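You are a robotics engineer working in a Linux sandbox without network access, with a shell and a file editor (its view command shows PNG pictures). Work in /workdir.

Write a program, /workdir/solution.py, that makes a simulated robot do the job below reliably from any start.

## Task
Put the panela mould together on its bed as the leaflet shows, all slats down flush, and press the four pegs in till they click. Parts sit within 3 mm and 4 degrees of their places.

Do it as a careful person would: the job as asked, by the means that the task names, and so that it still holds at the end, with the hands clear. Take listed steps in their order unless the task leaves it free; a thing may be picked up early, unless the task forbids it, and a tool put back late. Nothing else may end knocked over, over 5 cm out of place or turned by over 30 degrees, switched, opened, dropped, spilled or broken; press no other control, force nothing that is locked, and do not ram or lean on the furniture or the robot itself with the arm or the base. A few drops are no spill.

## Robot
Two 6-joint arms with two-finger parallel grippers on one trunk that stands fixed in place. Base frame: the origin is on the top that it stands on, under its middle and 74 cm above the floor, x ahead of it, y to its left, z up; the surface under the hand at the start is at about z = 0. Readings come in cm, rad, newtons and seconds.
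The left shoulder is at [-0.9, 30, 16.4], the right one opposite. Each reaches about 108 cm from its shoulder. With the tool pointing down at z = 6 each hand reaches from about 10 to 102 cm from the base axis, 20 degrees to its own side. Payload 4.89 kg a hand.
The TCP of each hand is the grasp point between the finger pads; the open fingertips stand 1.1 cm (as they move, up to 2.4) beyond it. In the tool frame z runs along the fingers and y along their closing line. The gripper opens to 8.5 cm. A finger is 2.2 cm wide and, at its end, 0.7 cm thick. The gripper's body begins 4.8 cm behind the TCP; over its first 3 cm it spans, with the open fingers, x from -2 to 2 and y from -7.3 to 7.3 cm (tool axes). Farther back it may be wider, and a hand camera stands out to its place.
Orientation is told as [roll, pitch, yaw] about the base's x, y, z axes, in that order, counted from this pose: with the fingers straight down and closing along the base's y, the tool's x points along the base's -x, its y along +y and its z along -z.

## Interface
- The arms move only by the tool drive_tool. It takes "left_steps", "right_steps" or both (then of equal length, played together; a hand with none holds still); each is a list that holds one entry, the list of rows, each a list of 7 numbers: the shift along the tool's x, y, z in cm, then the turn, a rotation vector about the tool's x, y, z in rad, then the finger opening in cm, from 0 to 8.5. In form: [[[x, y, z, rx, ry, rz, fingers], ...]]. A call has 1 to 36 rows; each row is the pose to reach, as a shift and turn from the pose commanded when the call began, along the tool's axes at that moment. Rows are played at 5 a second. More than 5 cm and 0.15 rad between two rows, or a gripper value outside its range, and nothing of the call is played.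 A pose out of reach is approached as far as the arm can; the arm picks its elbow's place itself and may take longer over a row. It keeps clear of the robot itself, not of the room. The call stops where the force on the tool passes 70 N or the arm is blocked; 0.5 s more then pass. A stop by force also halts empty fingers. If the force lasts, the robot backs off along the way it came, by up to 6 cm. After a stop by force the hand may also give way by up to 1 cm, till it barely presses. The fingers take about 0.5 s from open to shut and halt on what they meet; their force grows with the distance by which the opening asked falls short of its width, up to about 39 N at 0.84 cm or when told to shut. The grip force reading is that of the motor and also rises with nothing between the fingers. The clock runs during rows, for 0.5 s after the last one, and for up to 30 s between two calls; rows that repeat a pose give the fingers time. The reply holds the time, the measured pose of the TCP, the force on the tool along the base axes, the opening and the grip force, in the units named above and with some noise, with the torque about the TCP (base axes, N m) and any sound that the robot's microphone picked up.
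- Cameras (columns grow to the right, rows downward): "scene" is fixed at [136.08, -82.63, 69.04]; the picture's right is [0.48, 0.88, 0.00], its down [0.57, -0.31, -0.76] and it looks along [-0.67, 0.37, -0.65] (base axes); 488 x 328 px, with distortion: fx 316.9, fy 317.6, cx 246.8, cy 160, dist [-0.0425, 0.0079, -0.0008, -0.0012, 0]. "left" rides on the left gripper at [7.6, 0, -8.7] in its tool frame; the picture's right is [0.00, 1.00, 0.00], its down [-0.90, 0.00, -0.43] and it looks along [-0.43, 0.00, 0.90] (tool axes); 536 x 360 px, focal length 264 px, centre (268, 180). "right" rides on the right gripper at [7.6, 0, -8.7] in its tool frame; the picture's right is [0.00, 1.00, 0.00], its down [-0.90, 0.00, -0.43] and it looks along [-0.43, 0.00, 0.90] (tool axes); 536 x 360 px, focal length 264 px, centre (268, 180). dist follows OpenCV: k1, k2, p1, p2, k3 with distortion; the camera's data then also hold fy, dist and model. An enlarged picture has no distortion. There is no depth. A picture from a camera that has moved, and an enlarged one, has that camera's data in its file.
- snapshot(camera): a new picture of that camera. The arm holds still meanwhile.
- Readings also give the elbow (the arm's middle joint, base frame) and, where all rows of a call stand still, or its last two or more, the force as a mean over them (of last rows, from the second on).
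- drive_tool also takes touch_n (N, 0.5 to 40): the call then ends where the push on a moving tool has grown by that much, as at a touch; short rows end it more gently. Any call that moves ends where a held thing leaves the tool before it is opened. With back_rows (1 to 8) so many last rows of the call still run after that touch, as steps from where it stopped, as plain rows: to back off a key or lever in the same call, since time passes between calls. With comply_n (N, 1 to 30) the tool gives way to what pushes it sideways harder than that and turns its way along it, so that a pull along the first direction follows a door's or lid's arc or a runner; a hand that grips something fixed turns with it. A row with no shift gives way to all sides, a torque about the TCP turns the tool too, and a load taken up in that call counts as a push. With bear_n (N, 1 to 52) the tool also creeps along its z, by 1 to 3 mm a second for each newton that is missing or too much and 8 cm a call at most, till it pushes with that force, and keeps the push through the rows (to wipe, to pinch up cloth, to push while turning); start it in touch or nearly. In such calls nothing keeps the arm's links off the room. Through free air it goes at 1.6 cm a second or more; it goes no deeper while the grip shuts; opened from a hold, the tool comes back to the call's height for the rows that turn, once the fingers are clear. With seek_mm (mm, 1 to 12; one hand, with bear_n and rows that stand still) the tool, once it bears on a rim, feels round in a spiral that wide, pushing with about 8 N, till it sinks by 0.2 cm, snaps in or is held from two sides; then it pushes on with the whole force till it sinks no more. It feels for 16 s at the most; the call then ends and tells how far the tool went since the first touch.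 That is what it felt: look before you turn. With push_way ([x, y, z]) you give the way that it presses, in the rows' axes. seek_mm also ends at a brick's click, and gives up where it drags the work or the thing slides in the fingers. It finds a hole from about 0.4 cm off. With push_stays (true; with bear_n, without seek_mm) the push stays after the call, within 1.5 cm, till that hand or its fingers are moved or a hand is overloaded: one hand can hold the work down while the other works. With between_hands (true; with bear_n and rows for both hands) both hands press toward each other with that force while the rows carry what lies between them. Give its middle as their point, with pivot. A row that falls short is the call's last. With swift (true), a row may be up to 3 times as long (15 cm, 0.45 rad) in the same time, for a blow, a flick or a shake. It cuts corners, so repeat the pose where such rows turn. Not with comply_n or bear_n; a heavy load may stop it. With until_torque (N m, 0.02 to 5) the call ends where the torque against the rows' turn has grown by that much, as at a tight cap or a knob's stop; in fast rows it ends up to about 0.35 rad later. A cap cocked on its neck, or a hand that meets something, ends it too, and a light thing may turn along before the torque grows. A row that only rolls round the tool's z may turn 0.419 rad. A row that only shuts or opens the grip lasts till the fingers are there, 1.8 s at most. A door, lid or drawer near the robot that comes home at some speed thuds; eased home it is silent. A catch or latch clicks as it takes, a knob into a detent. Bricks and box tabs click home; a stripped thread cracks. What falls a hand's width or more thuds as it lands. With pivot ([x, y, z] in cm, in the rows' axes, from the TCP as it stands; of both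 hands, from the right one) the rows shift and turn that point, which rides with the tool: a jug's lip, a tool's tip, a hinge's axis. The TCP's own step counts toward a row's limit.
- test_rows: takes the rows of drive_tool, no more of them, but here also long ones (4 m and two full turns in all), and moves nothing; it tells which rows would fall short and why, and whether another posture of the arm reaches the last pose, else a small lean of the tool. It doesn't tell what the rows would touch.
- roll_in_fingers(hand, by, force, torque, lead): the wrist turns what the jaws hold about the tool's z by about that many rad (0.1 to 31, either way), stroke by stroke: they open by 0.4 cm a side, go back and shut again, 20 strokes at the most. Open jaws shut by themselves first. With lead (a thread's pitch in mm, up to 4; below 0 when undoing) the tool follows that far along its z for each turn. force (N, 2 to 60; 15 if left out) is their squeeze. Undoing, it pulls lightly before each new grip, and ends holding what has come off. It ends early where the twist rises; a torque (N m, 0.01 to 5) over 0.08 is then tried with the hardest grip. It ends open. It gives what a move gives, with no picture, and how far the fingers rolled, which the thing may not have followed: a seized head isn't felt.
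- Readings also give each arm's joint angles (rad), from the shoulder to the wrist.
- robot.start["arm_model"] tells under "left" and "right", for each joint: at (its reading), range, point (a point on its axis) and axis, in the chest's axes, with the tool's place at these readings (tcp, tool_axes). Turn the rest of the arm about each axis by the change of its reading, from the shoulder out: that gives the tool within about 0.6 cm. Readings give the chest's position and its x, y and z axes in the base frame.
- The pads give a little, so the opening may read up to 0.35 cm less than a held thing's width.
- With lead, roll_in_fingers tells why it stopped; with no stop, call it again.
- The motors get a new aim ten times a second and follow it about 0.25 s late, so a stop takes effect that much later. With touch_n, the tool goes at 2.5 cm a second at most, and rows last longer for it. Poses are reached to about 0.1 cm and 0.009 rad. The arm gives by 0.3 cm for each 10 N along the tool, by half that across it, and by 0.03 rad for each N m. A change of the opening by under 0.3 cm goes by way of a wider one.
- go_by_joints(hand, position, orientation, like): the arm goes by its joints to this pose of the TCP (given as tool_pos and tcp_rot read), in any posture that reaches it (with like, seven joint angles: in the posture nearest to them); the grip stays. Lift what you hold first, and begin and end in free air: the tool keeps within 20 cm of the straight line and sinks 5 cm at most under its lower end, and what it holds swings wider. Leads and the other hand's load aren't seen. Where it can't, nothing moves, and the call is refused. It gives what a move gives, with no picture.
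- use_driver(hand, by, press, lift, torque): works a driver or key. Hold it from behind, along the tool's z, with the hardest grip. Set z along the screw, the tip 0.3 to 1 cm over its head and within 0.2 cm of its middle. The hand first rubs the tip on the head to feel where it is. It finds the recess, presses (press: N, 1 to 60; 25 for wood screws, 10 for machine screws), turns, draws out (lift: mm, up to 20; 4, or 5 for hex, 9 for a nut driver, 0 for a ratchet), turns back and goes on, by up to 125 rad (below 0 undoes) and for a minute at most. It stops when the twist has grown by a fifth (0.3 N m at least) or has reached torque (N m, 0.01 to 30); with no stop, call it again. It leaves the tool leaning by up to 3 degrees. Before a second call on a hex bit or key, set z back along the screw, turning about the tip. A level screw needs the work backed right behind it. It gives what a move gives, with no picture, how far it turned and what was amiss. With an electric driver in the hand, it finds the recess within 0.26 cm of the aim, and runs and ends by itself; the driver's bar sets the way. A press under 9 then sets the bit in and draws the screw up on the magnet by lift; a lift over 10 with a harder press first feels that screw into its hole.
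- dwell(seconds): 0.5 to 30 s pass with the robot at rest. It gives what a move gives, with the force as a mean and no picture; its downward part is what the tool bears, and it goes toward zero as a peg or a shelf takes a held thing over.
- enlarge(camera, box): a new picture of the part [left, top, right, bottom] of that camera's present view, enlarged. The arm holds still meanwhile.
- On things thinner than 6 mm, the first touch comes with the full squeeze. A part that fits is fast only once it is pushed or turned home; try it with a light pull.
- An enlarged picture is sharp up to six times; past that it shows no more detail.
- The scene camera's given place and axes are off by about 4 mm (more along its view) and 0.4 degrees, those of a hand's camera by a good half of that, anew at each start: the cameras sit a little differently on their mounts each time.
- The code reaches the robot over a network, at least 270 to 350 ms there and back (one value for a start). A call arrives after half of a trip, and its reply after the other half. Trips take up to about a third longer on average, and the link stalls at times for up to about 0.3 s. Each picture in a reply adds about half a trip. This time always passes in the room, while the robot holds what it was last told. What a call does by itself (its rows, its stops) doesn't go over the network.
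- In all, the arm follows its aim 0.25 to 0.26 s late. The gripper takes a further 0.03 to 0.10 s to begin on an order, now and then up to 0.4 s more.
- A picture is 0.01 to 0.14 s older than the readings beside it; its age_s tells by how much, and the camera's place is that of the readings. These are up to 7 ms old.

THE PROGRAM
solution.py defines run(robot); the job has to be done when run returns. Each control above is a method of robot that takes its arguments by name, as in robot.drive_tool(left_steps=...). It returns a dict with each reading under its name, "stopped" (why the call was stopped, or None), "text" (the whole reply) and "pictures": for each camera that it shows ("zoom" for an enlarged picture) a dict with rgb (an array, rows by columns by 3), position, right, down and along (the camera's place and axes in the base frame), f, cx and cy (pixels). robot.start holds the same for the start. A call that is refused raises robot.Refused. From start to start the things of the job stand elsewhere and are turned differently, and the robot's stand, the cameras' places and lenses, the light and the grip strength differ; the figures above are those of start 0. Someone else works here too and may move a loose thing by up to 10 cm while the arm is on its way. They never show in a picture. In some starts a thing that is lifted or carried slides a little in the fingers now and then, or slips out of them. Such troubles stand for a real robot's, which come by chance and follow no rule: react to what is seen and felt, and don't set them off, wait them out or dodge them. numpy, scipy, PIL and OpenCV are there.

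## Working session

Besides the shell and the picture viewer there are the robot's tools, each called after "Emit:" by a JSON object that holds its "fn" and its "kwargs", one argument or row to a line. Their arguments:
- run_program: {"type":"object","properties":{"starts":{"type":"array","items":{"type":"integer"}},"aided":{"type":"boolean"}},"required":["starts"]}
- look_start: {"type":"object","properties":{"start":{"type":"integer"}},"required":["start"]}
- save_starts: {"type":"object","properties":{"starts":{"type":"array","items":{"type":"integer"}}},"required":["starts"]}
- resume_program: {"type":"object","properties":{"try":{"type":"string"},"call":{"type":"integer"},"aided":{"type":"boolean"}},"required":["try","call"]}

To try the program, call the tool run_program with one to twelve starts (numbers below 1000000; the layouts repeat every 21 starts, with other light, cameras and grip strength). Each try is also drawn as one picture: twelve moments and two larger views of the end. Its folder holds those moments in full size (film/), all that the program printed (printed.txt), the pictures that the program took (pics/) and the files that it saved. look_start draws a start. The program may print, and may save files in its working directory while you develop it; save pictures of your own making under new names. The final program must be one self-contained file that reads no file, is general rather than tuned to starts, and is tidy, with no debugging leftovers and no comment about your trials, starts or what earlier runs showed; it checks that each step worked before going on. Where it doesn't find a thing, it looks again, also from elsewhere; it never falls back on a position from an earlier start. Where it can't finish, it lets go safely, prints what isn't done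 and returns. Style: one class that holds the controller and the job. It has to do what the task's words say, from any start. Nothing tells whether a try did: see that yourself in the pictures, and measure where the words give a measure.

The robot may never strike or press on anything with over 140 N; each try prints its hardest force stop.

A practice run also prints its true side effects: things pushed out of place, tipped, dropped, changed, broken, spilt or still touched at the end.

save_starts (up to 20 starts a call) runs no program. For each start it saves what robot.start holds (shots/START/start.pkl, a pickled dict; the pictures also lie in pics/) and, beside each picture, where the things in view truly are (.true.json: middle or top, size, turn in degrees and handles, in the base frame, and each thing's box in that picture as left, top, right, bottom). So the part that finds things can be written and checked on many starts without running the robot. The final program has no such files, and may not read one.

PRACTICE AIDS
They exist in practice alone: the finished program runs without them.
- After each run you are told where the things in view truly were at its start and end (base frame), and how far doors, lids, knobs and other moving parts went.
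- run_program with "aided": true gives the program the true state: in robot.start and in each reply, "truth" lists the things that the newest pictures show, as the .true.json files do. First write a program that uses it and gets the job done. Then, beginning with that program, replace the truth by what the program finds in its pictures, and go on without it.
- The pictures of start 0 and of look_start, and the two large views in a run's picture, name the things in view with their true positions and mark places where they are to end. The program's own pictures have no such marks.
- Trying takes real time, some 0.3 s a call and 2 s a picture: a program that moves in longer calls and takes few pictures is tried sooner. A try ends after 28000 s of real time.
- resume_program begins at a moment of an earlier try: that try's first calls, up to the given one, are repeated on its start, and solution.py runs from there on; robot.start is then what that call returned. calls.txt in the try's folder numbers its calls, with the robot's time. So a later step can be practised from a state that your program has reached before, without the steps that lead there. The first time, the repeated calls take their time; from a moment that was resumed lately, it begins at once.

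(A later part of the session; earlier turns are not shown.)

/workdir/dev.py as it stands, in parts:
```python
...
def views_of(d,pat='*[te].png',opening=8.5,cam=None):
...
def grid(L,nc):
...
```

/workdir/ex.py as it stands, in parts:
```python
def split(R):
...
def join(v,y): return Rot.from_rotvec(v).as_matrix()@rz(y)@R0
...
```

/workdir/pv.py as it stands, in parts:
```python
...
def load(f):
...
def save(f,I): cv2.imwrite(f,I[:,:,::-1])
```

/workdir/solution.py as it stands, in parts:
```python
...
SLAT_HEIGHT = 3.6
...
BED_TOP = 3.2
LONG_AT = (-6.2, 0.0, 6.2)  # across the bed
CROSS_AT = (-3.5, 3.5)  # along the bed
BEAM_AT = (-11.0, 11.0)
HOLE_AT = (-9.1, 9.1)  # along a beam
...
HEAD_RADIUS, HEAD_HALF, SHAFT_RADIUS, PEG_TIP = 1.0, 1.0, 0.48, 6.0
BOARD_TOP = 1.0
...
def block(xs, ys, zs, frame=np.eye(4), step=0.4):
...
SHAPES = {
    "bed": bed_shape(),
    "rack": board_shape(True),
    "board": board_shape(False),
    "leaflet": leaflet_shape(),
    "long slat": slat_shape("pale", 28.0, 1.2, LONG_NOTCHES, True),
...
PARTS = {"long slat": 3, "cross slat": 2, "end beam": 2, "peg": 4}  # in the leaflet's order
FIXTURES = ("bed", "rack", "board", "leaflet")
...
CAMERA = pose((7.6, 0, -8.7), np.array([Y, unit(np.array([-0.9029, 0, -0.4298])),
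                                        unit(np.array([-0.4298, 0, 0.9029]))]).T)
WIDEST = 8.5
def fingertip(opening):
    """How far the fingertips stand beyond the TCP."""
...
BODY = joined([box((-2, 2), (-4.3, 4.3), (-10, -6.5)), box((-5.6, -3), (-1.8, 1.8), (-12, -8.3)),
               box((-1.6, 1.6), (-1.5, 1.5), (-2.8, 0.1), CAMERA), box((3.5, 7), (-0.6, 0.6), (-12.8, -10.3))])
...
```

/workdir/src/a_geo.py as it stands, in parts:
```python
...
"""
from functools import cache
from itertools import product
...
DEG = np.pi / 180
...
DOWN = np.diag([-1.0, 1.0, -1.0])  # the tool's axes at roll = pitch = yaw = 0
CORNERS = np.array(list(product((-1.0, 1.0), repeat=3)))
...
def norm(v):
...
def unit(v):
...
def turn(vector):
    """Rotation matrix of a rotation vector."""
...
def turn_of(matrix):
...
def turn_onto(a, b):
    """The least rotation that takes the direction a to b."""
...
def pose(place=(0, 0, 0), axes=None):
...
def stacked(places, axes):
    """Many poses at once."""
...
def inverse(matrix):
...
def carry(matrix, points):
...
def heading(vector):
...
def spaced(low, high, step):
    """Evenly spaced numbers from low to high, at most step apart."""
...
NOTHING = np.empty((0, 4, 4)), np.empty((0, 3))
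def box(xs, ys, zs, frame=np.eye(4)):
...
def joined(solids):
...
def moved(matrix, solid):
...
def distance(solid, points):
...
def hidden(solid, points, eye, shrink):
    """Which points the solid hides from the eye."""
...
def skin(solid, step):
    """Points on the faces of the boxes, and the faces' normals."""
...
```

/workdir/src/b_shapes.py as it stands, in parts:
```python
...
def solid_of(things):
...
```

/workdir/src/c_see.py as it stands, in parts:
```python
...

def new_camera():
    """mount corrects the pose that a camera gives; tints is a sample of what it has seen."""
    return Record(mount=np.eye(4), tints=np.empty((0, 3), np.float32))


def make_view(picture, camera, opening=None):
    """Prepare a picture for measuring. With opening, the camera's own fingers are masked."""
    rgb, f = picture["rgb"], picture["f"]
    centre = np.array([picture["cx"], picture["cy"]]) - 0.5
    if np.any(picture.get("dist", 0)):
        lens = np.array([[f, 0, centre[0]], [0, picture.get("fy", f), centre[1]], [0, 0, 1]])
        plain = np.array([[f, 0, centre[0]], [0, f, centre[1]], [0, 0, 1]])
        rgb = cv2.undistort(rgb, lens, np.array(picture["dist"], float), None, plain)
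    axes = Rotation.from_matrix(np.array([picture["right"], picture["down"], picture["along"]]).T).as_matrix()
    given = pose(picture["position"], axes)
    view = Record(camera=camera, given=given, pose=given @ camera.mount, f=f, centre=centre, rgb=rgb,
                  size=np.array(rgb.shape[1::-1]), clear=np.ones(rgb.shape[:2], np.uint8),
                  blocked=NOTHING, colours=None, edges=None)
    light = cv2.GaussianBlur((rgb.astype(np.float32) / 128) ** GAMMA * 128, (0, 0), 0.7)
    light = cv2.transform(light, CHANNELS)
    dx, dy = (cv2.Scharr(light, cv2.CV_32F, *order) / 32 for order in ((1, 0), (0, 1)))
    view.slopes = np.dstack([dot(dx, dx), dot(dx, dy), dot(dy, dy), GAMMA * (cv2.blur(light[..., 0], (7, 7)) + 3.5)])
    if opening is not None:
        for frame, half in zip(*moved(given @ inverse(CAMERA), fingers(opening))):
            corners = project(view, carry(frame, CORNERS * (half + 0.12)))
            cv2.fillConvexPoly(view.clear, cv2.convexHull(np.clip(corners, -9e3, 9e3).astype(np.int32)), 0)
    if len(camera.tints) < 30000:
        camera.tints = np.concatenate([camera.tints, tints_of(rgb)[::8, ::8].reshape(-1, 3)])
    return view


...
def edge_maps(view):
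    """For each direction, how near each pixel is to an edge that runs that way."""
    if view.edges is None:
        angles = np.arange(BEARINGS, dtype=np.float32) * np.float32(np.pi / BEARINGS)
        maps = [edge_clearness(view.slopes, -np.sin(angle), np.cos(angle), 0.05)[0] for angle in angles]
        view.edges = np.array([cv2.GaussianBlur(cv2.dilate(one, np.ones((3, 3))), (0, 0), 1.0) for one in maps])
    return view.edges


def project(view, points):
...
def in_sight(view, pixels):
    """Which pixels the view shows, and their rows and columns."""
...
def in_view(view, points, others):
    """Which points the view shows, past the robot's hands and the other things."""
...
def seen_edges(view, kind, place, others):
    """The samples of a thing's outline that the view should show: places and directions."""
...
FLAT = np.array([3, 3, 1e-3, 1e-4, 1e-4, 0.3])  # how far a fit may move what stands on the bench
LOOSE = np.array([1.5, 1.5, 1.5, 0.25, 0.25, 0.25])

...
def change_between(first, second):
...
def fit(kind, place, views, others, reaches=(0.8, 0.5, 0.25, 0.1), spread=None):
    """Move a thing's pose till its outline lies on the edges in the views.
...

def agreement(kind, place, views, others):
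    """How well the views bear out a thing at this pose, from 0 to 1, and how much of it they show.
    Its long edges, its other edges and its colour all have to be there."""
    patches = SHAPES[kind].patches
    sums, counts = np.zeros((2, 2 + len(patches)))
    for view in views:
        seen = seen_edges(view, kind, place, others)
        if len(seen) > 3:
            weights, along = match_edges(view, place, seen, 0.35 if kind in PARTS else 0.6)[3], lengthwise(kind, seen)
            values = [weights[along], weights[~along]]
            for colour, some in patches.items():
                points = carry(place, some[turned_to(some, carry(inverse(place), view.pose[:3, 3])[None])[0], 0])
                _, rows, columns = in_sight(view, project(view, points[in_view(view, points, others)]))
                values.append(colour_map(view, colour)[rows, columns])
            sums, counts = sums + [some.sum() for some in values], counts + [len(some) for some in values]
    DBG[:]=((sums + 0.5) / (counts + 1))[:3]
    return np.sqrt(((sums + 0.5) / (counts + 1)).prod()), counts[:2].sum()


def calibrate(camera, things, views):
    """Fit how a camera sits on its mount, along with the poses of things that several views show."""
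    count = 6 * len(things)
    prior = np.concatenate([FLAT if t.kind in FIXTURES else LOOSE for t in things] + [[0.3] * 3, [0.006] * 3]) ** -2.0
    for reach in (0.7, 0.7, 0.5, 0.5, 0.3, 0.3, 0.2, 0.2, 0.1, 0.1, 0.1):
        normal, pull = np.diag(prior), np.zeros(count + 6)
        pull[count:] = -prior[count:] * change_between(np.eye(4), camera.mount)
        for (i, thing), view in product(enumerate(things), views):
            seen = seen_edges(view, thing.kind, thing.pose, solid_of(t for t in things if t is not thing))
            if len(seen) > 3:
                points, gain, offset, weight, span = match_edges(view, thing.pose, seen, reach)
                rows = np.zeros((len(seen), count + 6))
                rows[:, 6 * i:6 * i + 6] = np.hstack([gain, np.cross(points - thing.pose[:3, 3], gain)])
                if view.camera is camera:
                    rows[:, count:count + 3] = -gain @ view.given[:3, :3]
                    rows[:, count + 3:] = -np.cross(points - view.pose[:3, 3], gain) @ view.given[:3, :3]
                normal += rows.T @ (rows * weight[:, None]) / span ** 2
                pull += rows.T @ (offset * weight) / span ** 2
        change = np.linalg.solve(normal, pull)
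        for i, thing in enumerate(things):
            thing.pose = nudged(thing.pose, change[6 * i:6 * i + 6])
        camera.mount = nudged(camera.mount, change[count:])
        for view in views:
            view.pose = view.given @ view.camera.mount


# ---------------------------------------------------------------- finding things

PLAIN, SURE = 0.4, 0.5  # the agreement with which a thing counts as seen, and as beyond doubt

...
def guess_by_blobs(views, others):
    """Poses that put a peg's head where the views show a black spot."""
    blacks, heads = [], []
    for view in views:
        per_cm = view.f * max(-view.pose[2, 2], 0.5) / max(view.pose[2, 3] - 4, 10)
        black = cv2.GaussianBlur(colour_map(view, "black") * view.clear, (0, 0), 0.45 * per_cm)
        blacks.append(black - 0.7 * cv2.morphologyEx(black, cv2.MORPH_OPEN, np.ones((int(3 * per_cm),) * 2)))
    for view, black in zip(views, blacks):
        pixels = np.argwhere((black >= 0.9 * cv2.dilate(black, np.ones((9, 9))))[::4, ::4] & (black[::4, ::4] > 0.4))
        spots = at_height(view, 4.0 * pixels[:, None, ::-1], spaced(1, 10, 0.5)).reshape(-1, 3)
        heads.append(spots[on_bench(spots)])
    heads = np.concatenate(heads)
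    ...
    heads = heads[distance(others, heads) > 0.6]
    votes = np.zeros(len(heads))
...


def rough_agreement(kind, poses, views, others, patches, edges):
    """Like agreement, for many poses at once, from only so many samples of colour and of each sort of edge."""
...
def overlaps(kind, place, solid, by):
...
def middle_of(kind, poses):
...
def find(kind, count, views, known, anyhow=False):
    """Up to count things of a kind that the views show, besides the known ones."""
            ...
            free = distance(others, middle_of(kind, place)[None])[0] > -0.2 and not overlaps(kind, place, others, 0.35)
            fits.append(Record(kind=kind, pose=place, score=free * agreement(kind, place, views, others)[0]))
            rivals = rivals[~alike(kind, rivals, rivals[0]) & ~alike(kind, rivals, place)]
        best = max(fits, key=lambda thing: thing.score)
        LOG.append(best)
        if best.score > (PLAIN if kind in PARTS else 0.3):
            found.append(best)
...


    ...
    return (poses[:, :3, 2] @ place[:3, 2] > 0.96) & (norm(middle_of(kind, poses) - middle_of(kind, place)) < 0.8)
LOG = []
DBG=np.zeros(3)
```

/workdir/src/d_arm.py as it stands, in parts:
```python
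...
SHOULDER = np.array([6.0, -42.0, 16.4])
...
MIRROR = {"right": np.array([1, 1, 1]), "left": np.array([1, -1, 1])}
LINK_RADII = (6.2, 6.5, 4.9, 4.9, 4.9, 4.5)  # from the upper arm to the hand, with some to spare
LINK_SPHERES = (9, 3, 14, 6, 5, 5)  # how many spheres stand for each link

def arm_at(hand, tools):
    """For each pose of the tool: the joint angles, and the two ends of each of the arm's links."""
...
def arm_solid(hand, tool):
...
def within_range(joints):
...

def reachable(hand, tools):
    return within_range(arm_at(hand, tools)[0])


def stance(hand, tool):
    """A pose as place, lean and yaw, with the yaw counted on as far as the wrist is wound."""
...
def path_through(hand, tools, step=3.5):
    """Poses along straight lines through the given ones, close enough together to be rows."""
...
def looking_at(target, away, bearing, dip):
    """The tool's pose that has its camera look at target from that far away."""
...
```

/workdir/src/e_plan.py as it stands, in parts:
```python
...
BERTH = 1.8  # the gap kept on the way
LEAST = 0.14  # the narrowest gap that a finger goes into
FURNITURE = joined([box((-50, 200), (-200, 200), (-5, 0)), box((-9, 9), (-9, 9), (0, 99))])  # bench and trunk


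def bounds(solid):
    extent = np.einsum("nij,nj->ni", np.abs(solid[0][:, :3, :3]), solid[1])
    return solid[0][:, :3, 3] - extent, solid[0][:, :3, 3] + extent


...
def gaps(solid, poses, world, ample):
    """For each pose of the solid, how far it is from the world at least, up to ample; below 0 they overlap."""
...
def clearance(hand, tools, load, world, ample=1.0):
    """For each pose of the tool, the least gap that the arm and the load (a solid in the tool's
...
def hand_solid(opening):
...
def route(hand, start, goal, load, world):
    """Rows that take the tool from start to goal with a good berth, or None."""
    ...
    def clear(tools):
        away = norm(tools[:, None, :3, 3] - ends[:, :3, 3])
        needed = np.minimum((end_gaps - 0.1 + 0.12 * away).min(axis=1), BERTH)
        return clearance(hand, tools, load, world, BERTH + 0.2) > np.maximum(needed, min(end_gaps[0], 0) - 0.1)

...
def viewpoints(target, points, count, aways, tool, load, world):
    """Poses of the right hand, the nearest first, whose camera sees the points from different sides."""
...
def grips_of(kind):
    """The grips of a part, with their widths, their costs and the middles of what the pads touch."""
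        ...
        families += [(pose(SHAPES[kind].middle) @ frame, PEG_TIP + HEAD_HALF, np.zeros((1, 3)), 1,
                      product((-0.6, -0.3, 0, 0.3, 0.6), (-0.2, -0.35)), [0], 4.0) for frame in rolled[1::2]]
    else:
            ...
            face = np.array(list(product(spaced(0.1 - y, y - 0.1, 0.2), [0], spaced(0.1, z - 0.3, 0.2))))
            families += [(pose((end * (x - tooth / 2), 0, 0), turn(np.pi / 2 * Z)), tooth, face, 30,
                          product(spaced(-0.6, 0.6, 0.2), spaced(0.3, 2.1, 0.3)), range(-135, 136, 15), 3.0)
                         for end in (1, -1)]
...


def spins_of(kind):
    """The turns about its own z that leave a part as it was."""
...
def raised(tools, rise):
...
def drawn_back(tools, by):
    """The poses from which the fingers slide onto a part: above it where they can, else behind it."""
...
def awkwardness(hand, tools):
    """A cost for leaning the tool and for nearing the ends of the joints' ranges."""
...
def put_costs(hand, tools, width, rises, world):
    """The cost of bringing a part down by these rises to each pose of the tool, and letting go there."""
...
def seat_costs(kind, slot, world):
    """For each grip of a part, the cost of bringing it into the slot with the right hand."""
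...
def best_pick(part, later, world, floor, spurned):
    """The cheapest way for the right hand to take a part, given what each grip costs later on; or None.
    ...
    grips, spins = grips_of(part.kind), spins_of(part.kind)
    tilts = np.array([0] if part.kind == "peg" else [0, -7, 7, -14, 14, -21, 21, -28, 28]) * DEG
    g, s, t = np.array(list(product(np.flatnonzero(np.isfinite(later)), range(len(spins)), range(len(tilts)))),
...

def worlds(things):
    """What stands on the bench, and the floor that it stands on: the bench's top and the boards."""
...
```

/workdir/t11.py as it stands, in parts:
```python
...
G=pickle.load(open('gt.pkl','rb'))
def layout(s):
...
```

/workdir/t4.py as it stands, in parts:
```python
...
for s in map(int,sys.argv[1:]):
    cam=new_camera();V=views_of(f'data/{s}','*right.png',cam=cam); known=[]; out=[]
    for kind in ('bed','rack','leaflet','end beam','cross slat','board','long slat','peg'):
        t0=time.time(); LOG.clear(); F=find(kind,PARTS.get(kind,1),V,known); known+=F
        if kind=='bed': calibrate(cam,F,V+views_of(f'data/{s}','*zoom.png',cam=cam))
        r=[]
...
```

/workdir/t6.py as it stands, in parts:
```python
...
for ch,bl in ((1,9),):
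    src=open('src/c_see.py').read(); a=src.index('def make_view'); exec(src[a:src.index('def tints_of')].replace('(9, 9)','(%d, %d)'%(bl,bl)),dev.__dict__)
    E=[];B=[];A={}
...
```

```bash
cd /workdir && export OMP_NUM_THREADS=1 OPENBLAS_NUM_THREADS=1; cat > t13.py <<'E'
from t11 import *
L=[]
for s in (2,3,5,6,9,11,16,20):
    T=layout(s); rack=[t for t in T if t.kind=='rack'][0]; bed=[t for t in T if t.kind=='bed'][0]
    cam=new_camera(); cam.mount=G[s][0]; V=views_of(f'data/{s}',cam=cam)+views_of(f'data/{s}','*zoom.png',cam=cam)
    F=[t for t in T if t.kind in FIXTURES]
    for p in T:
        if p.kind=='peg' and p.pose[2,2]<.6:
            w,fl=worlds(F); b=best_pick(p,np.zeros(len(grips_of('peg').costs)),w,fl,[])
            if b and b.width<5: continue
            m=middle_of('peg',p.pose)
            print(s,'head',carry(inverse(rack.pose),p.pose[:3,3]),'tip',carry(inverse(rack.pose)@p.pose,(0,0,-6)),'bed gap',distance(solid_of([bed]),carry(p.pose,[(0,0,0),(0,0,-5.5)])),b and b.width)
            vs=sorted([v for v in V if in_sight(v,project(v,m[None]))[0][0]],key=lambda v:-(unit(v.pose[:3,3]-m)[2]**6*v.f/norm(v.pose[:3,3]-m)))[:2]
            for v in vs:
                c=project(v,m); r=6.5*v.f/norm(v.pose[:3,3]-m); k=140/r
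                I=cv2.warpAffine(v.rgb,np.array([[k,0,140-k*c[0]],[0,k,140-k*c[1]]]),(280,280),flags=cv2.INTER_CUBIC)
                I=(255*(I/255.)**.6).astype(np.uint8)
                for q in project(v,carry(p.pose,seen_edges(v,'peg',p.pose,NOTHING)[:,0])): cv2.circle(I,tuple(np.rint((q-c)*k+140).astype(int)),1,(0,255,0))
                cv2.putText(I,str(s),(3,18),0,.6,(255,0,0),2); L.append(I)
save('v/m.png',grid(L,6))
E
grep -n "def save" -A2 pv.py; python t13.py
```

```text
30:def save(f,I): cv2.imwrite(f,I[:,:,::-1])
2 head [ 6.145 11.575  2.05 ] tip [ 0.167 11.628  1.54 ] bed gap [3.303 3.446] 7.0
3 head [2.402 5.362 2.202] tip [8.359 5.4   1.489] bed gap [15.995 16.72 ] 7.0
6 head [-11.148   4.744   2.205] tip [-17.017   5.326   1.101] bed gap [11.469 11.086] None
9 head [-0.079 15.134  0.99 ] tip [-6.025 14.513  0.488] bed gap [0.852 1.422] None
11 head [-8.178 12.197  2.031] tip [-2.29  12.5    0.918] bed gap [5.255 5.166] None
20 head [-9.814  4.911  2.174] tip [-15.621   6.173   1.34 ] bed gap [11.166 11.102] 7.0
20 head [ -5.685 -14.868   1.026] tip [-10.819 -11.813   1.579] bed gap [30.789 28.154] 7.0
```

View /workdir/v/m.png

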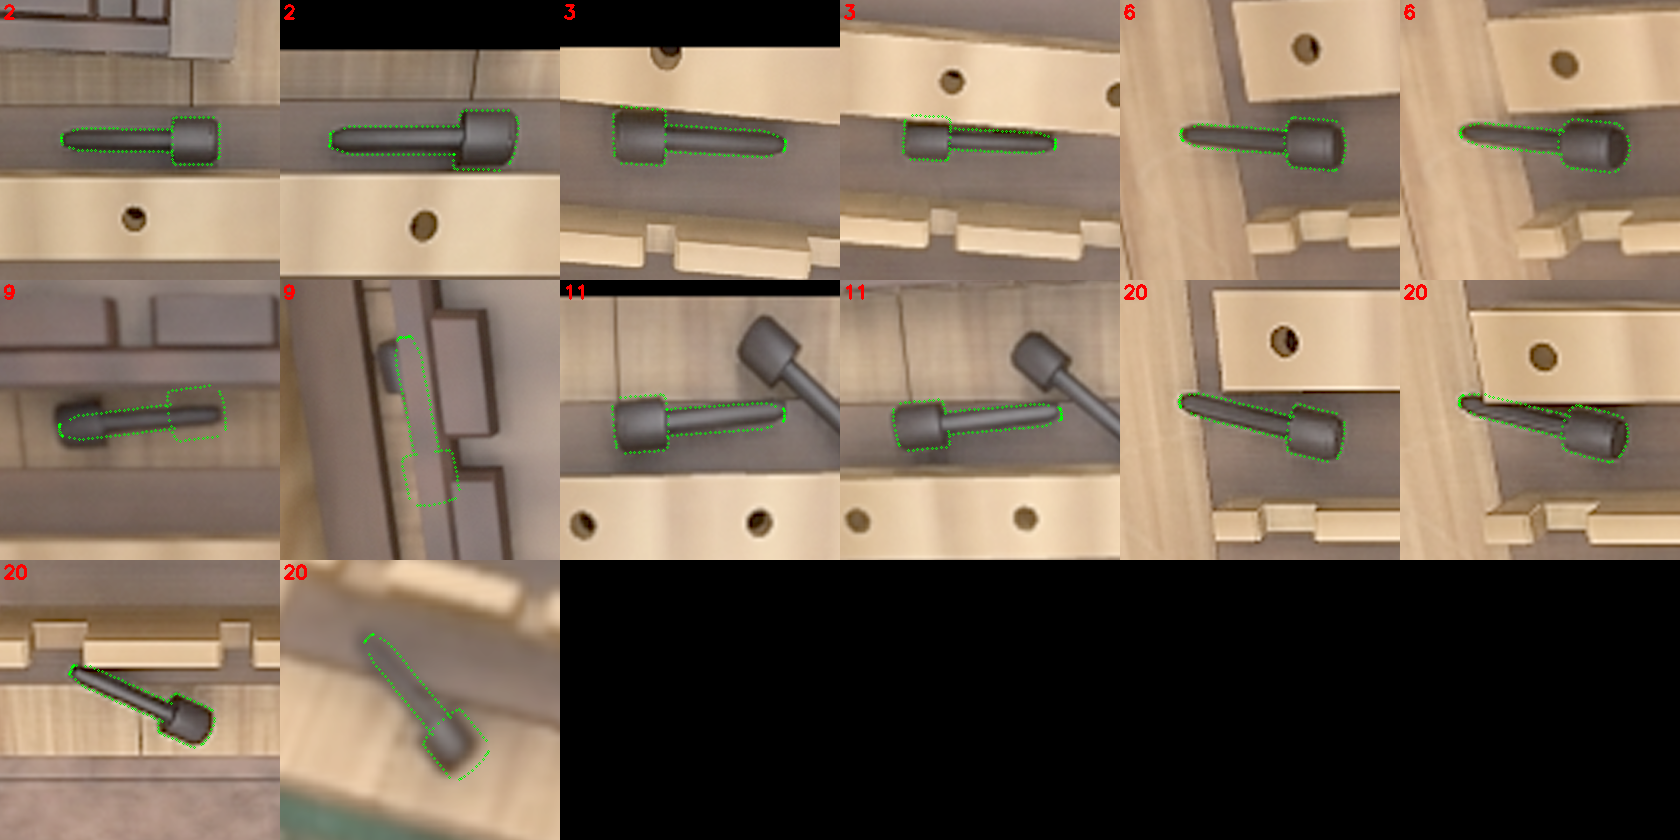

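```bash
cd /workdir && export OMP_NUM_THREADS=1 OPENBLAS_NUM_THREADS=1; cat > t12.py <<'E'
from t11 import *
for s in (2,9):
  T=layout(s)
  for part in [t for t in T if t.kind=='long slat']:
    g=grips_of('long slat'); world,floor=worlds([t for t in T if t.kind in FIXTURES])
    b=best_pick(part,np.zeros(len(g.costs)),world,floor,[])
    print(s,part.pose[:3,3],part.pose[:3,0],part.pose[:3,2],b and b.cost,'lowest',carry(part.pose,SHAPES['long slat'].skin[0])[:,2].min())
    if b: continue
    for w in np.unique(g.widths):
      for tilt in (0,14,28):
        k=g.widths==w
        A=stacked(g.middles[k],turn(tilt*DEG*X))@stacked(-g.middles[k],np.eye(3))
        tools=(part.pose@spins_of('long slat')[:,None]@A@g.poses[k]).reshape(-1,4,4)
        ok=tools[:,2,2]<-.35; r=ok&reachable('right',tools); tools=tools[r&reachable('right',drawn_back(tools,4.5))]
        c=clearance('right',tools,BODY,world); f=clearance('right',tools,hand_solid(w),floor); h=clearance('right',tools,hand_solid(w+.7),world); p=clearance('right',tools,hand_solid(w+1.2),solid_of([part]))
        print('  ',w,tilt,len(tools),(c>.14).sum(),(f>.14).sum(),(h>.14).sum(),((h>.14)&(f>.14)).sum(),((h>.14)&(f>.14)&(p>.14)).sum(),np.minimum(h,f).max(initial=-9))
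E
python t12.py
```

```text
2 [ 91.9 -70.3   2.8] [0.866 0.5   0.   ] [0. 0. 1.] None lowest 0.9999999999999998
   1.2 0 1164 0 1066 0 0 0 -2.902630414759169
   1.2 14 1143 0 923 0 0 0 -2.3038996632398185
   1.2 28 1088 0 750 0 0 0 -1.4943522749059923
   1.825 0 132 0 132 0 0 0 -0.5005142674155847
   1.825 14 128 0 128 0 0 0 -0.5383738612443505
   1.825 28 125 0 125 0 0 0 -0.465501409656647
   3.6 0 0 0 0 0 0 0 -9.0
   3.6 14 0 0 0 0 0 0 -9.0
   3.6 28 499 0 0 0 0 0 -0.9920321175085585
2 [ 89.5 -62.6   2.8] [-0.707 -0.707  0.   ] [0. 0. 1.] 3.0028550898948363 lowest 0.9999999999999998
2 [ 97.4 -46.3   1.8] [-0.731  0.682  0.   ] [0. 0. 1.] 0.6064401574530537 lowest 0.0
9 [ 87.8 -70.    2.8] [-0.707 -0.707  0.   ] [0. 0. 1.] 0.096 lowest 0.9999999999999998
9 [ 99.316 -69.985   0.913] [0.573 0.818 0.04 ] [ 0.807 -0.555 -0.201] None lowest -0.5985138200508396
   1.2 0 0 0 0 0 0 0 -9.0
   1.2 14 958 0 0 0 0 0 -4.9
   1.2 28 1130 53 0 53 0 0 -0.579638386091937
   1.825 0 2 0 0 0 0 0 -2.8229328529080364
   1.825 14 7 0 0 0 0 0 -2.7660988584191633
   1.825 28 13 2 2 2 2 0 0.5972769265403501
   3.6 0 0 0 0 0 0 0 -9.0
   3.6 14 0 0 0 0 0 0 -9.0
   3.6 28 459 0 0 0 0 0 -0.18252086098000664
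9 [ 85.6 -58.7   2.8] [-0.707 -0.707  0.   ] [0. 0. 1.] 0.096 lowest 0.9999999999999998
```

```bash
cd /workdir && export OMP_NUM_THREADS=1 OPENBLAS_NUM_THREADS=1; grep -n -i -B2 -A3 "forearm" runs/010_start14/printed.txt | cut -c1-220 | head -20; python - <<'E'
import pickle
st=pickle.load(open('shots/2/start.pkl','rb'))
print([ (j['range']) for j in st['arm_model']['right']['joints']] if 'joints' in st['arm_model']['right'] else st['arm_model']['right'])
E
cat > t12.py <<'E'
from t11 import *
def linkgaps(tools,w):
    j,links=arm_at('right',tools); out=[]
    for (a,b),r in zip(links,LINK_RADII):
        c=np.linspace(a,b,20,axis=1).reshape(-1,3); out.append(distance(w,c).reshape(-1,20).min(axis=1)-r)
    return j,np.array(out).T
for s,i in((2,0),(9,1)):
    T=layout(s); part=[t for t in T if t.kind=='long slat'][i]; leaf=solid_of([t for t in T if t.kind=='leaflet'])
    ax=part.pose[:3,0]*np.sign(part.pose[1,0]); ax[2]=0; n=np.cross(Z,ax)
    for x in(-13,-6,0,6,13):
      print(s,'x',x)
      for pitch in(-30,-15,0,15,30):
        row=[]
        for tilt in(0,14,28,42,56,70):
            z=turn(-tilt*DEG*ax)@turn(pitch*DEG*n)@-Z
            tool=pose(part.pose[:3,3]+x*ax+(0,0,.2)-2.3*z,turn_onto(-Z,z)@DOWN); j,g=linkgaps(tool[None],leaf)
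            row.append('%5.1f/%d'%(g.min(),g.argmin()) if j[0,2]>.15 else '   --  ')
        if any('/' in r for r in row): print('    p',pitch,' '.join(row))
E
python t12.py
```

```text
15- down t 54.0 pos [ 65.99 -41.88   6.33] ('err', [-0.07, 0.08, -0.27], [0.23, 0.08, -0.18]) F [1.0, -0.3, -0.8] w 0.02 24.0 []
16- open t 55.5 pos [ 65.99 -41.89   6.33] ('err', [-0.07, 0.07, -0.27], [0.23, 0.08, -0.18]) F [0.5, 0.0, -0.6] w 2.41 0.1 []
17:   STOP stopped in row 2 (right hand): the arm was blocked (forearm on something outside); the commanded pose is now the measured one
18-long slat at t 65.3 pos [ 93.43 -78.43  16.11] ('err', [0.31, -0.11, 11.84], [-1.77, -1.63, 0.2]) F [-0.1, -1.2, 0.6] w 2.78 0.0 []
19- grip t 66.8 pos [ 93.43 -78.43  16.09] ('err', [0.31, -0.11, 11.82], [-1.82, -1.69, 0.18]) F [-0.5, -0.3, 0.6] w 0.0 25.9 []
20- lifted t 68.3 pos [ 93.21 -78.27  15.1 ]  F [0.1, -0.5, -0.5] w 0.0 25.8 []
{'at': [-0.70441, -0.12601, 0.0, 1.70903, 1.58354, 1.57132, -0.70476], 'range': [[-2.96706, 2.96706], [-1.65806, 1.95477], [0.0, 0.0], [0.03491, 2.86234], [-1.15192, 4.76475], [-2.96706, 2.96706], [-3.05433, 3.05433]], 'point': [[6.0, -42.0, 0.0], [14.94, -31.48, 0.0], [14.94, -31.48, 0.0], [2.39, -38.01, 42.17], [32.25, -63.39, 41.69], [40.48, -53.71, 41.69], [48.1, -60.2, 31.69]], 'axis': [[0.0, 0.0, 1.0], [0.6476, 0.762, 0.0], [0.0, 0.0, 0.0], [0.6476, 0.762, 0.0], [-0.6476, -0.762, 0.0], [-0.762, 0.6476, -0.0005], [0.0001, -0.0007, -1.0]], 'slides': [False, False, False, False, False, False, False], 'tcp': [48.1, -60.21, 17.49], 'tool_axes': [[-1.0, -0.0004, -0.0001], [-0.0004, 1.0, -0.0007], [0.0001, -0.0007, -1.0]]}
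2 x -13
    p -30  -5.5/0  -4.8/0  -4.5/0  -4.9/2  -6.2/2  -6.5/2
    p -15  -4.5/0  -3.9/0  -3.4/0  -3.3/0  -3.5/0  -4.8/2
    p 0  -4.2/0  -3.2/0  -2.4/0  -2.1/0  -2.2/0  -2.6/0
    p 15  -4.0/0  -2.7/0  -1.8/0  -1.4/0  -1.5/0  -1.9/0
    p 30  -4.4/0  -2.7/0  -1.8/0  -1.3/0  -1.2/0  -1.6/0
2 x -6
    p -30  -4.7/0  -4.3/0  -4.0/0  -3.9/0  -4.0/0  -4.4/0
    p -15  -4.3/0  -3.4/0  -2.7/0  -2.4/0  -2.5/0  -2.8/0
    p 0  -4.0/0  -2.7/0  -1.8/0  -1.5/0  -1.4/0  -1.8/0
    p 15  -4.4/0  -2.5/0  -1.5/0  -1.0/0  -0.9/0  -1.3/0
    p 30    --    -3.4/0  -1.8/0  -1.0/0  -0.8/0  -1.0/0
2 x 0
    p -30  -4.5/0  -3.9/0  -3.4/0  -3.2/0  -3.2/0  -3.5/0
    p -15  -4.1/0  -3.0/0  -2.2/0  -1.8/0  -1.8/0  -2.2/0
    p 0  -4.2/0  -2.5/0  -1.6/0  -1.1/0  -1.0/0  -1.3/0
    p 15    --    -2.9/0  -1.5/0  -0.8/0  -0.6/0  -0.8/0
    p 30    --      --      --    -1.1/0  -0.6/0  -0.8/0
2 x 6
    p -30  -4.4/0  -3.6/0  -2.9/0  -2.6/0  -2.5/0  -2.8/0
    p -15  -4.2/0  -2.8/0  -1.9/0  -1.5/0  -1.4/0  -1.7/0
    p 0    --    -2.7/0  -1.5/0  -0.9/0  -0.7/0  -0.9/0
    p 15    --      --    -2.1/0  -0.8/0  -0.4/0  -0.8/0
2 x 13
    p -30  -4.5/0  -3.3/0  -2.5/0  -2.2/0  -2.1/0  -2.4/0
    p -15    --    -3.1/0  -1.9/0  -1.3/0  -1.1/0  -1.3/0
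    p 0    --      --      --    -0.9/0  -0.5/0  -1.1/0
9 x -13
    p -30    --    -2.8/0  -2.2/0  -2.4/0  -3.1/0  -4.3/0
    p -15    --    -2.8/2  -3.3/2  -2.2/2  -6.3/2  -7.7/2
    p 0    --    -1.3/2  -2.2/2  -4.6/2  -6.0/2  -7.5/2
    p 15    --    -1.3/1   1.2/2  -0.0/2  -2.7/2  -5.0/2
    p 30    --      --     1.4/1   2.1/1   1.5/2  -0.7/2
9 x -6
    p -30    --    -4.0/2  -3.3/2  -2.7/2  -6.1/2  -8.2/2
    p -15    --    -1.8/2  -2.4/2  -4.8/2  -6.4/2  -7.6/2
    p 0    --    -1.0/1   1.6/2   0.3/2  -2.5/2  -5.0/2
    p 15    --    -1.5/2   2.6/1   3.4/0   2.6/2   0.1/2
    p 30    --      --     2.4/1   3.6/1   3.3/1   1.6/1
9 x 0
    p -30    --    -3.3/2  -3.6/2  -4.9/2  -5.9/2  -7.9/2
    p -15    --    -1.6/1   0.7/2  -0.6/2  -3.2/2  -5.0/2
    p 0    --    -1.0/2   2.8/1   3.4/2   2.1/2  -0.6/2
    p 15    --      --     3.3/1   4.3/0   4.1/0   2.9/1
    p 30    --      --      --     4.2/0   4.2/0   2.0/1
9 x 6
    p -30    --    -3.0/2  -0.7/2  -1.6/2  -3.7/2  -5.4/2
    p -15    --    -1.5/2   1.9/1   2.5/2   1.3/2  -1.2/2
    p 0    --      --     3.3/1   4.3/0   4.2/0   3.1/1
    p 15    --      --     2.8/1   4.8/0   4.9/0   3.7/1
    p 30    --      --      --      --     3.6/1    --  
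9 x 13
    p -30    --      --     0.4/2   1.1/2   0.7/2  -1.0/2
    p -15    --      --     2.7/1   3.9/0   3.7/1   2.4/1
    p 0    --      --     2.8/1   4.9/0   5.0/0   4.1/1
    p 15    --      --      --     4.2/1   5.2/1   2.4/1
```

```bash
cd /workdir && python - <<'E'
s=open('src/d_arm.py').read()
s=s.replace("LINK_RADII = (6.2, 6.5,","LINK_RADII = (5.2, 6.3,").replace("LINK_SPHERES = (9, 3,","LINK_SPHERES = (16, 4,")
s=s.replace('''def reachable(hand, tools):
    return within_range(arm_at(hand, tools)[0])


''','')
open('src/d_arm.py','w').write(s)
open('dev.py','a').write("def reachable(hand,tools): return within_range(arm_at(hand,tools)[0])\n")

s=open('src/e_plan.py').read()
s=s.replace("+ 0.12 * away)","+ 0.22 * away)")
s=s.replace("product((-0.6, -0.3, 0, 0.3, 0.6), (-0.2, -0.35)), [0], 4.0) for frame in rolled[1::2]]",
 "product(spaced(-0.7, 0.7, 0.2), (-0.15, -0.3)), [0], 4.0) for frame in rolled[1::2]]")
s=s.replace("tooth, face, 30,","tooth, face, 22,").replace("range(-135, 136, 15), 3.0)","range(-150, 151, 10), 3.0)")
s=s.replace('''tilts = np.array([0] if part.kind == "peg" else [0, -7, 7, -14, 14, -21, 21, -28, 28]) * DEG''','''tilts = np.array([0] if part.kind == "peg" else [0, -7, 7, -14, 14, -21, 21, -28, 28]) * DEG''')
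a=s.index("def worlds(things)"); w=s[a:]; s=s[:a].rstrip()+"\n"
s=s.replace("def bounds(solid):",w.strip()+"\n\n\ndef bounds(solid):")
s+='''

def places_to_rest(hand, held, boards, world):
    """Poses of the tool that lay what it holds on a free patch of a board, the best first."""
    kind = held.part.kind
    if kind == "peg":
        rests = turn(83 * DEG * Y) @ spins_of(kind)[:, :3, :3]
    else:
        rests = np.array([turn(slope * DEG * Y) @ turn(roll * DEG * X)
                          for slope, roll in product((0, -25, 25, -50, 50), (0, 90, 180, 270))])
    spots = np.concatenate([carry(board.pose, list(product((-7, 0, 7), (-6, 0, 6), [BOARD_TOP]))) for board in boards])
    depths = -(SHAPES[kind].outline[:, 0] @ rests[:, 2].T).min(axis=0)
    rest, spot, yaw, drop = np.array(list(product(range(len(rests)), range(len(spots)), range(0, 360, 30), (1, 6, 15)))).T
    places = stacked(spots[spot] + (depths[rest] + drop / 10)[:, None] * Z,
                     Rotation.from_rotvec(yaw[:, None] * DEG * Z).as_matrix() @ rests[rest])
    tools = places @ held.grip
    costs = awkwardness(hand, tools) + drop / 3 + 0.05 * norm(spots - boards[0].pose[:3, 3])[spot]
    if kind != "peg":
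        costs += 2 * (places[:, 2, 2] < 0.99) + 8 * np.abs(places[:, 2, 0])
    best = np.argsort(costs)[:1500]
    best = best[np.isfinite(costs[best])]
    crowding = 4 - gaps(SHAPES[kind].solid, places[best], world[0], 4.0)
    costs = costs[best] + np.where(crowding < 3.5, crowding, np.inf)
    costs += put_costs(hand, tools[best], held.width, (0, 4.5), joined(world))
    return tools[best][np.argsort(costs)[:np.isfinite(costs).sum()]]


def handovers(held, spots, world):
    """Ways for the left hand to take a slat by its end and hold it upright for the right one, the best first."""
    kind, grips = held.part.kind, grips_of(held.part.kind)
    options = np.array(list(product(range(len(spots)), (16, 18, 21), range(0, 360, 15), (0, 90, 180, 270))))
    upright = stacked(spots[options[:, 0]] + options[:, 1:2] * Z, Rotation.from_rotvec(options[:, 2:3] * DEG * Z).as_matrix())
    offered = upright @ stacked(0 * options[:, :3], Rotation.from_rotvec(options[:, 3:] * DEG * X).as_matrix())
    load = joined([hand_solid(held.width + 1), moved(inverse(held.grip), SHAPES[kind].solid)])
    costs = awkwardness("right", offered @ held.grip) + 0.2 * options[:, 1] + 0.3 * options[:, 0]
    costs[clearance("right", offered @ held.grip, load, world, 2.0) < BERTH] = np.inf
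    ways = []
    for i in np.flatnonzero(np.abs(grips.poses[:, 0, 2]) > 0.99):
        grip, width = grips.poses[i], grips.widths[i]
        if gaps(hand_solid(width + 3), grip[None], moved(held.grip, hand_solid(held.width + 2)), 2.0)[0] < BERTH:
            continue
        total = costs + grips.costs[i] + 0.5 * width
        for tools in (offered @ grip, drawn_back(offered @ grip, 6), upright @ grip, drawn_back(upright @ grip, 6)):
            total += awkwardness("left", tools) / 2
            total[clearance("left", tools, hand_solid(width + 3), joined([world, UNSEEN])) < 0.9] = np.inf
        wound = arm_at("left", offered @ grip)[0][:, 5] - arm_at("left", upright @ grip)[0][:, 5]
        total += 0.5 * np.abs(wound) + awkwardness("right", upright @ pose((0, 0, 8), DOWN)).clip(max=9)
        ways += [Record(cost=total[k], offer=offered[k] @ held.grip, upright=upright[k] @ grip, grip=grip, width=width)
                 for k in np.argsort(total)[:10] if np.isfinite(total[k])]
    return sorted(ways, key=lambda way: way.cost)
'''
s=s.replace("# bench and trunk\n","# bench and trunk\nUNSEEN = box((-50, 33), (0, 70), (0, 14))  # the bench before the left arm, which the survey leaves out\n")
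open('src/e_plan.py','w').write(s)

s=open('src/c_see.py').read()
s=s.replace('''def new_camera():
    """mount corrects the pose that a camera gives; tints is a sample of what it has seen."""
    return Record(mount=np.eye(4), tints=np.empty((0, 3), np.float32))
''','''def new_camera():
    """mount corrects the pose that a camera gives; tints is a sample of what it has seen."""
    return Record(mount=np.eye(4), tints=np.empty((0, 3), np.float32))
''')
s=s.replace('''                  blocked=NOTHING, colours=None, edges=None)''','''                  blocked=NOTHING, colours=None, edges=None,
                  per_cm=f * max(-axes[2, 2], 0.4) / max(given[2, 3] - 4, 8))''')
s=s.replace('''        view.edges = np.array([cv2.GaussianBlur(cv2.dilate(one, np.ones((3, 3))), (0, 0), 1.0) for one in maps])''','''        reach = max(1, round(0.13 * view.per_cm))
        view.edges = np.array([cv2.GaussianBlur(cv2.dilate(one, np.ones((2 * reach + 1,) * 2)), (0, 0), reach)
                               for one in maps])''')
s=s.replace('''        per_cm = view.f * max(-view.pose[2, 2], 0.5) / max(view.pose[2, 3] - 4, 10)
''','').replace("0.45 * per_cm)","0.45 * view.per_cm)").replace("int(3 * per_cm)","int(3 * view.per_cm)")
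s=s.replace('''def calibrate(camera, things, views):
    """Fit how a camera sits on its mount, along with the poses of things that several views show."""
    count = 6 * len(things)
    prior = np.concatenate([FLAT if t.kind in FIXTURES else LOOSE for t in things] + [[0.3] * 3, [0.006] * 3]) ** -2.0
    for reach in (0.7, 0.7, 0.5,''','''def calibrate(camera, things, views, spread):
    """Fit how a camera sits on its mount, along with the poses of things that several views show."""
    count = 6 * len(things)
    prior = np.concatenate([spread] * len(things) + [[0.3] * 3, [0.006] * 3]) ** -2.0
    for reach in (1.2, 1.2, 0.7, 0.7, 0.5,''')
s=s.replace('''LOOSE = np''','''FIXED = FLAT * 1e-4
LOOSE = np''')
s=s.replace('''    DBG[:]=((sums + 0.5) / (counts + 1))[:3]
''','').replace("        LOG.append(best)\n","").replace("LOG = []\nDBG=np.zeros(3)\n","")
s=s.replace("return np.sqrt(((sums + 0.5) / (counts + 1)).prod()), counts[:2].sum()","return np.sqrt(((sums + 0.5) / (counts + 1)).prod())")
s=s.replace("from 0 to 1, and how much of it they show.","from 0 to 1.").replace("agreement(kind, place, views, others)[0]","agreement(kind, place, views, others)")
s=s.replace('''# ---------------------------------------------------------------- finding things
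''','''def shown(kind, place, view, others):
    """The share of a thing that is in a view."""
    return in_view(view, carry(place, SHAPES[kind].outline[:150, 0]), others).mean()


def best_fit(kind, starts, views, others, spread=None):
    """The best of the fits from several poses; the first is slightly preferred."""
    places = [fit(kind, start, views, others, spread=spread) for start in starts]
    scores = np.array([agreement(kind, place, views, others) for place in places])
    best = np.argmax(scores + 0.02 * (np.arange(len(scores)) == 0))
    return places[best], scores[best]


def fit_in_fingers(kind, tool, grip, views, others):
    """The pose of a held part, which may have slid and turned between the pads, and its agreement."""
    pads = tool @ pose((0, 0, 1.2))
    expected, far = tool @ inverse(grip), 1.5 if kind == "peg" else 6
    slides = np.array(list(product(spaced(-far, far, 0.3), spaced(-1.5, 1.5, 0.3), spaced(-0.5, 0.5, 0.035))))
    poses = pads @ stacked(slides[:, :1] * X + slides[:, 1:2] * Z, Rotation.from_rotvec(slides[:, 2:] * Y).as_matrix())
    poses = poses @ inverse(pads) @ expected
    scores = rough_agreement(kind, poses, views, NOTHING, 12, 30) / (1 + norm(slides / (4, 2, 0.6)) ** 2)
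    starts = [expected]
    for _ in range(4):
        starts.append(poses[scores.argmax()])
        scores[norm((slides - slides[scores.argmax()]) / (0.7, 0.7, 0.08)) < 1] = 0
    axes, lever = pads[:3, :3], expected[:3, 3] - pads[:3, 3]
    effect = np.block([[axes, np.cross(axes.T, lever).T], [np.zeros((3, 3)), axes]])
    across = 0.03 if kind == "peg" else 0.008
    return best_fit(kind, starts, views, others, effect * np.array([0.6, 0.06, 0.5, across, 0.1, across]) ** 2 @ effect.T)


# ---------------------------------------------------------------- finding things
''')
s=s.replace("PLAIN, SURE = 0.4, 0.5  # the agreement with which a thing counts as seen, and as beyond doubt","FAINT, PLAIN, SURE = 0.28, 0.4, 0.5  # the agreement with which a thing counts as likely, seen and beyond doubt")
open('src/c_see.py','w').write(s)
E
cat > src/f_job.py <<'E'


# ---------------------------------------------------------------- the job

Trouble = RuntimeError  # a step did not go as planned
HANDS = ("left", "right")
OTHER = {"left": "right", "right": "left"}
ALONG_BENCH = -45 * DEG
BENCH = pose((12, 12, 0), turn(ALONG_BENCH * Z))  # x runs along the middle of the bench
HOVER = 4.5  # how far from a part the fingers stop before they slide onto it
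SEATED = 0.25  # how far from its place a seated part may seem to be
REGRIP = 7.0  # what it costs to take a part by a grip that can't seat it


class MouldJob:
    """Finds the parts, seats them one by one with the right hand and presses the pegs home.
    The left hand watches from the side, and holds a slat while the right one changes its grip."""

    def __init__(self, robot):
        self.robot = robot
        self.readings = dict(robot.start)
        self.cameras = {name: new_camera() for name in ("left", "right", "scene")}
        self.start_views = {}
        self.opening = dict.fromkeys(HANDS, WIDEST)
        self.held = dict.fromkeys(HANDS)
        self.things, self.slots, self.spurned = [], [], []
        self.unknown = box((38, 200), (-200, 200), (0, 27))
        self.lost_at = None

    # ------------------------------------------------------------ readings and what is known

    def call(self, control, **arguments):
        try:
            reply = getattr(self.robot, control)(**arguments)
        except self.robot.Refused as refusal:
            raise Trouble(f"{control} was refused: {refusal}")
        self.readings.update(reply)
        for hand, held in self.held.items():
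            if held:
                held.part.pose = self.tool(hand) @ inverse(held.grip)
        return reply

    def tool(self, hand):
        axes = Rotation.from_euler("xyz", self.readings[hand + "_tcp_rot"]).as_matrix() @ DOWN
        return pose(self.readings[hand + "_tool_pos"], axes)

    def width(self, hand):
        return float(np.clip(self.readings[hand + "_gripper_width"], 0, WIDEST))

    def fixture(self, kind):
        return next((thing for thing in self.things if thing.kind == kind), None)

    def besides(self, *some):
        return [thing for thing in self.things if all(thing is not one for one in some)]

    def in_hand(self, hand):
        return self.held[hand] and self.held[hand].part

    def loose(self, kind):
        placed = [slot.part for slot in self.slots] + [self.in_hand(hand) for hand in HANDS]
        return [thing for thing in self.besides(*placed) if thing.kind == kind]

    def limb(self, hand):
        tool = self.tool(hand)
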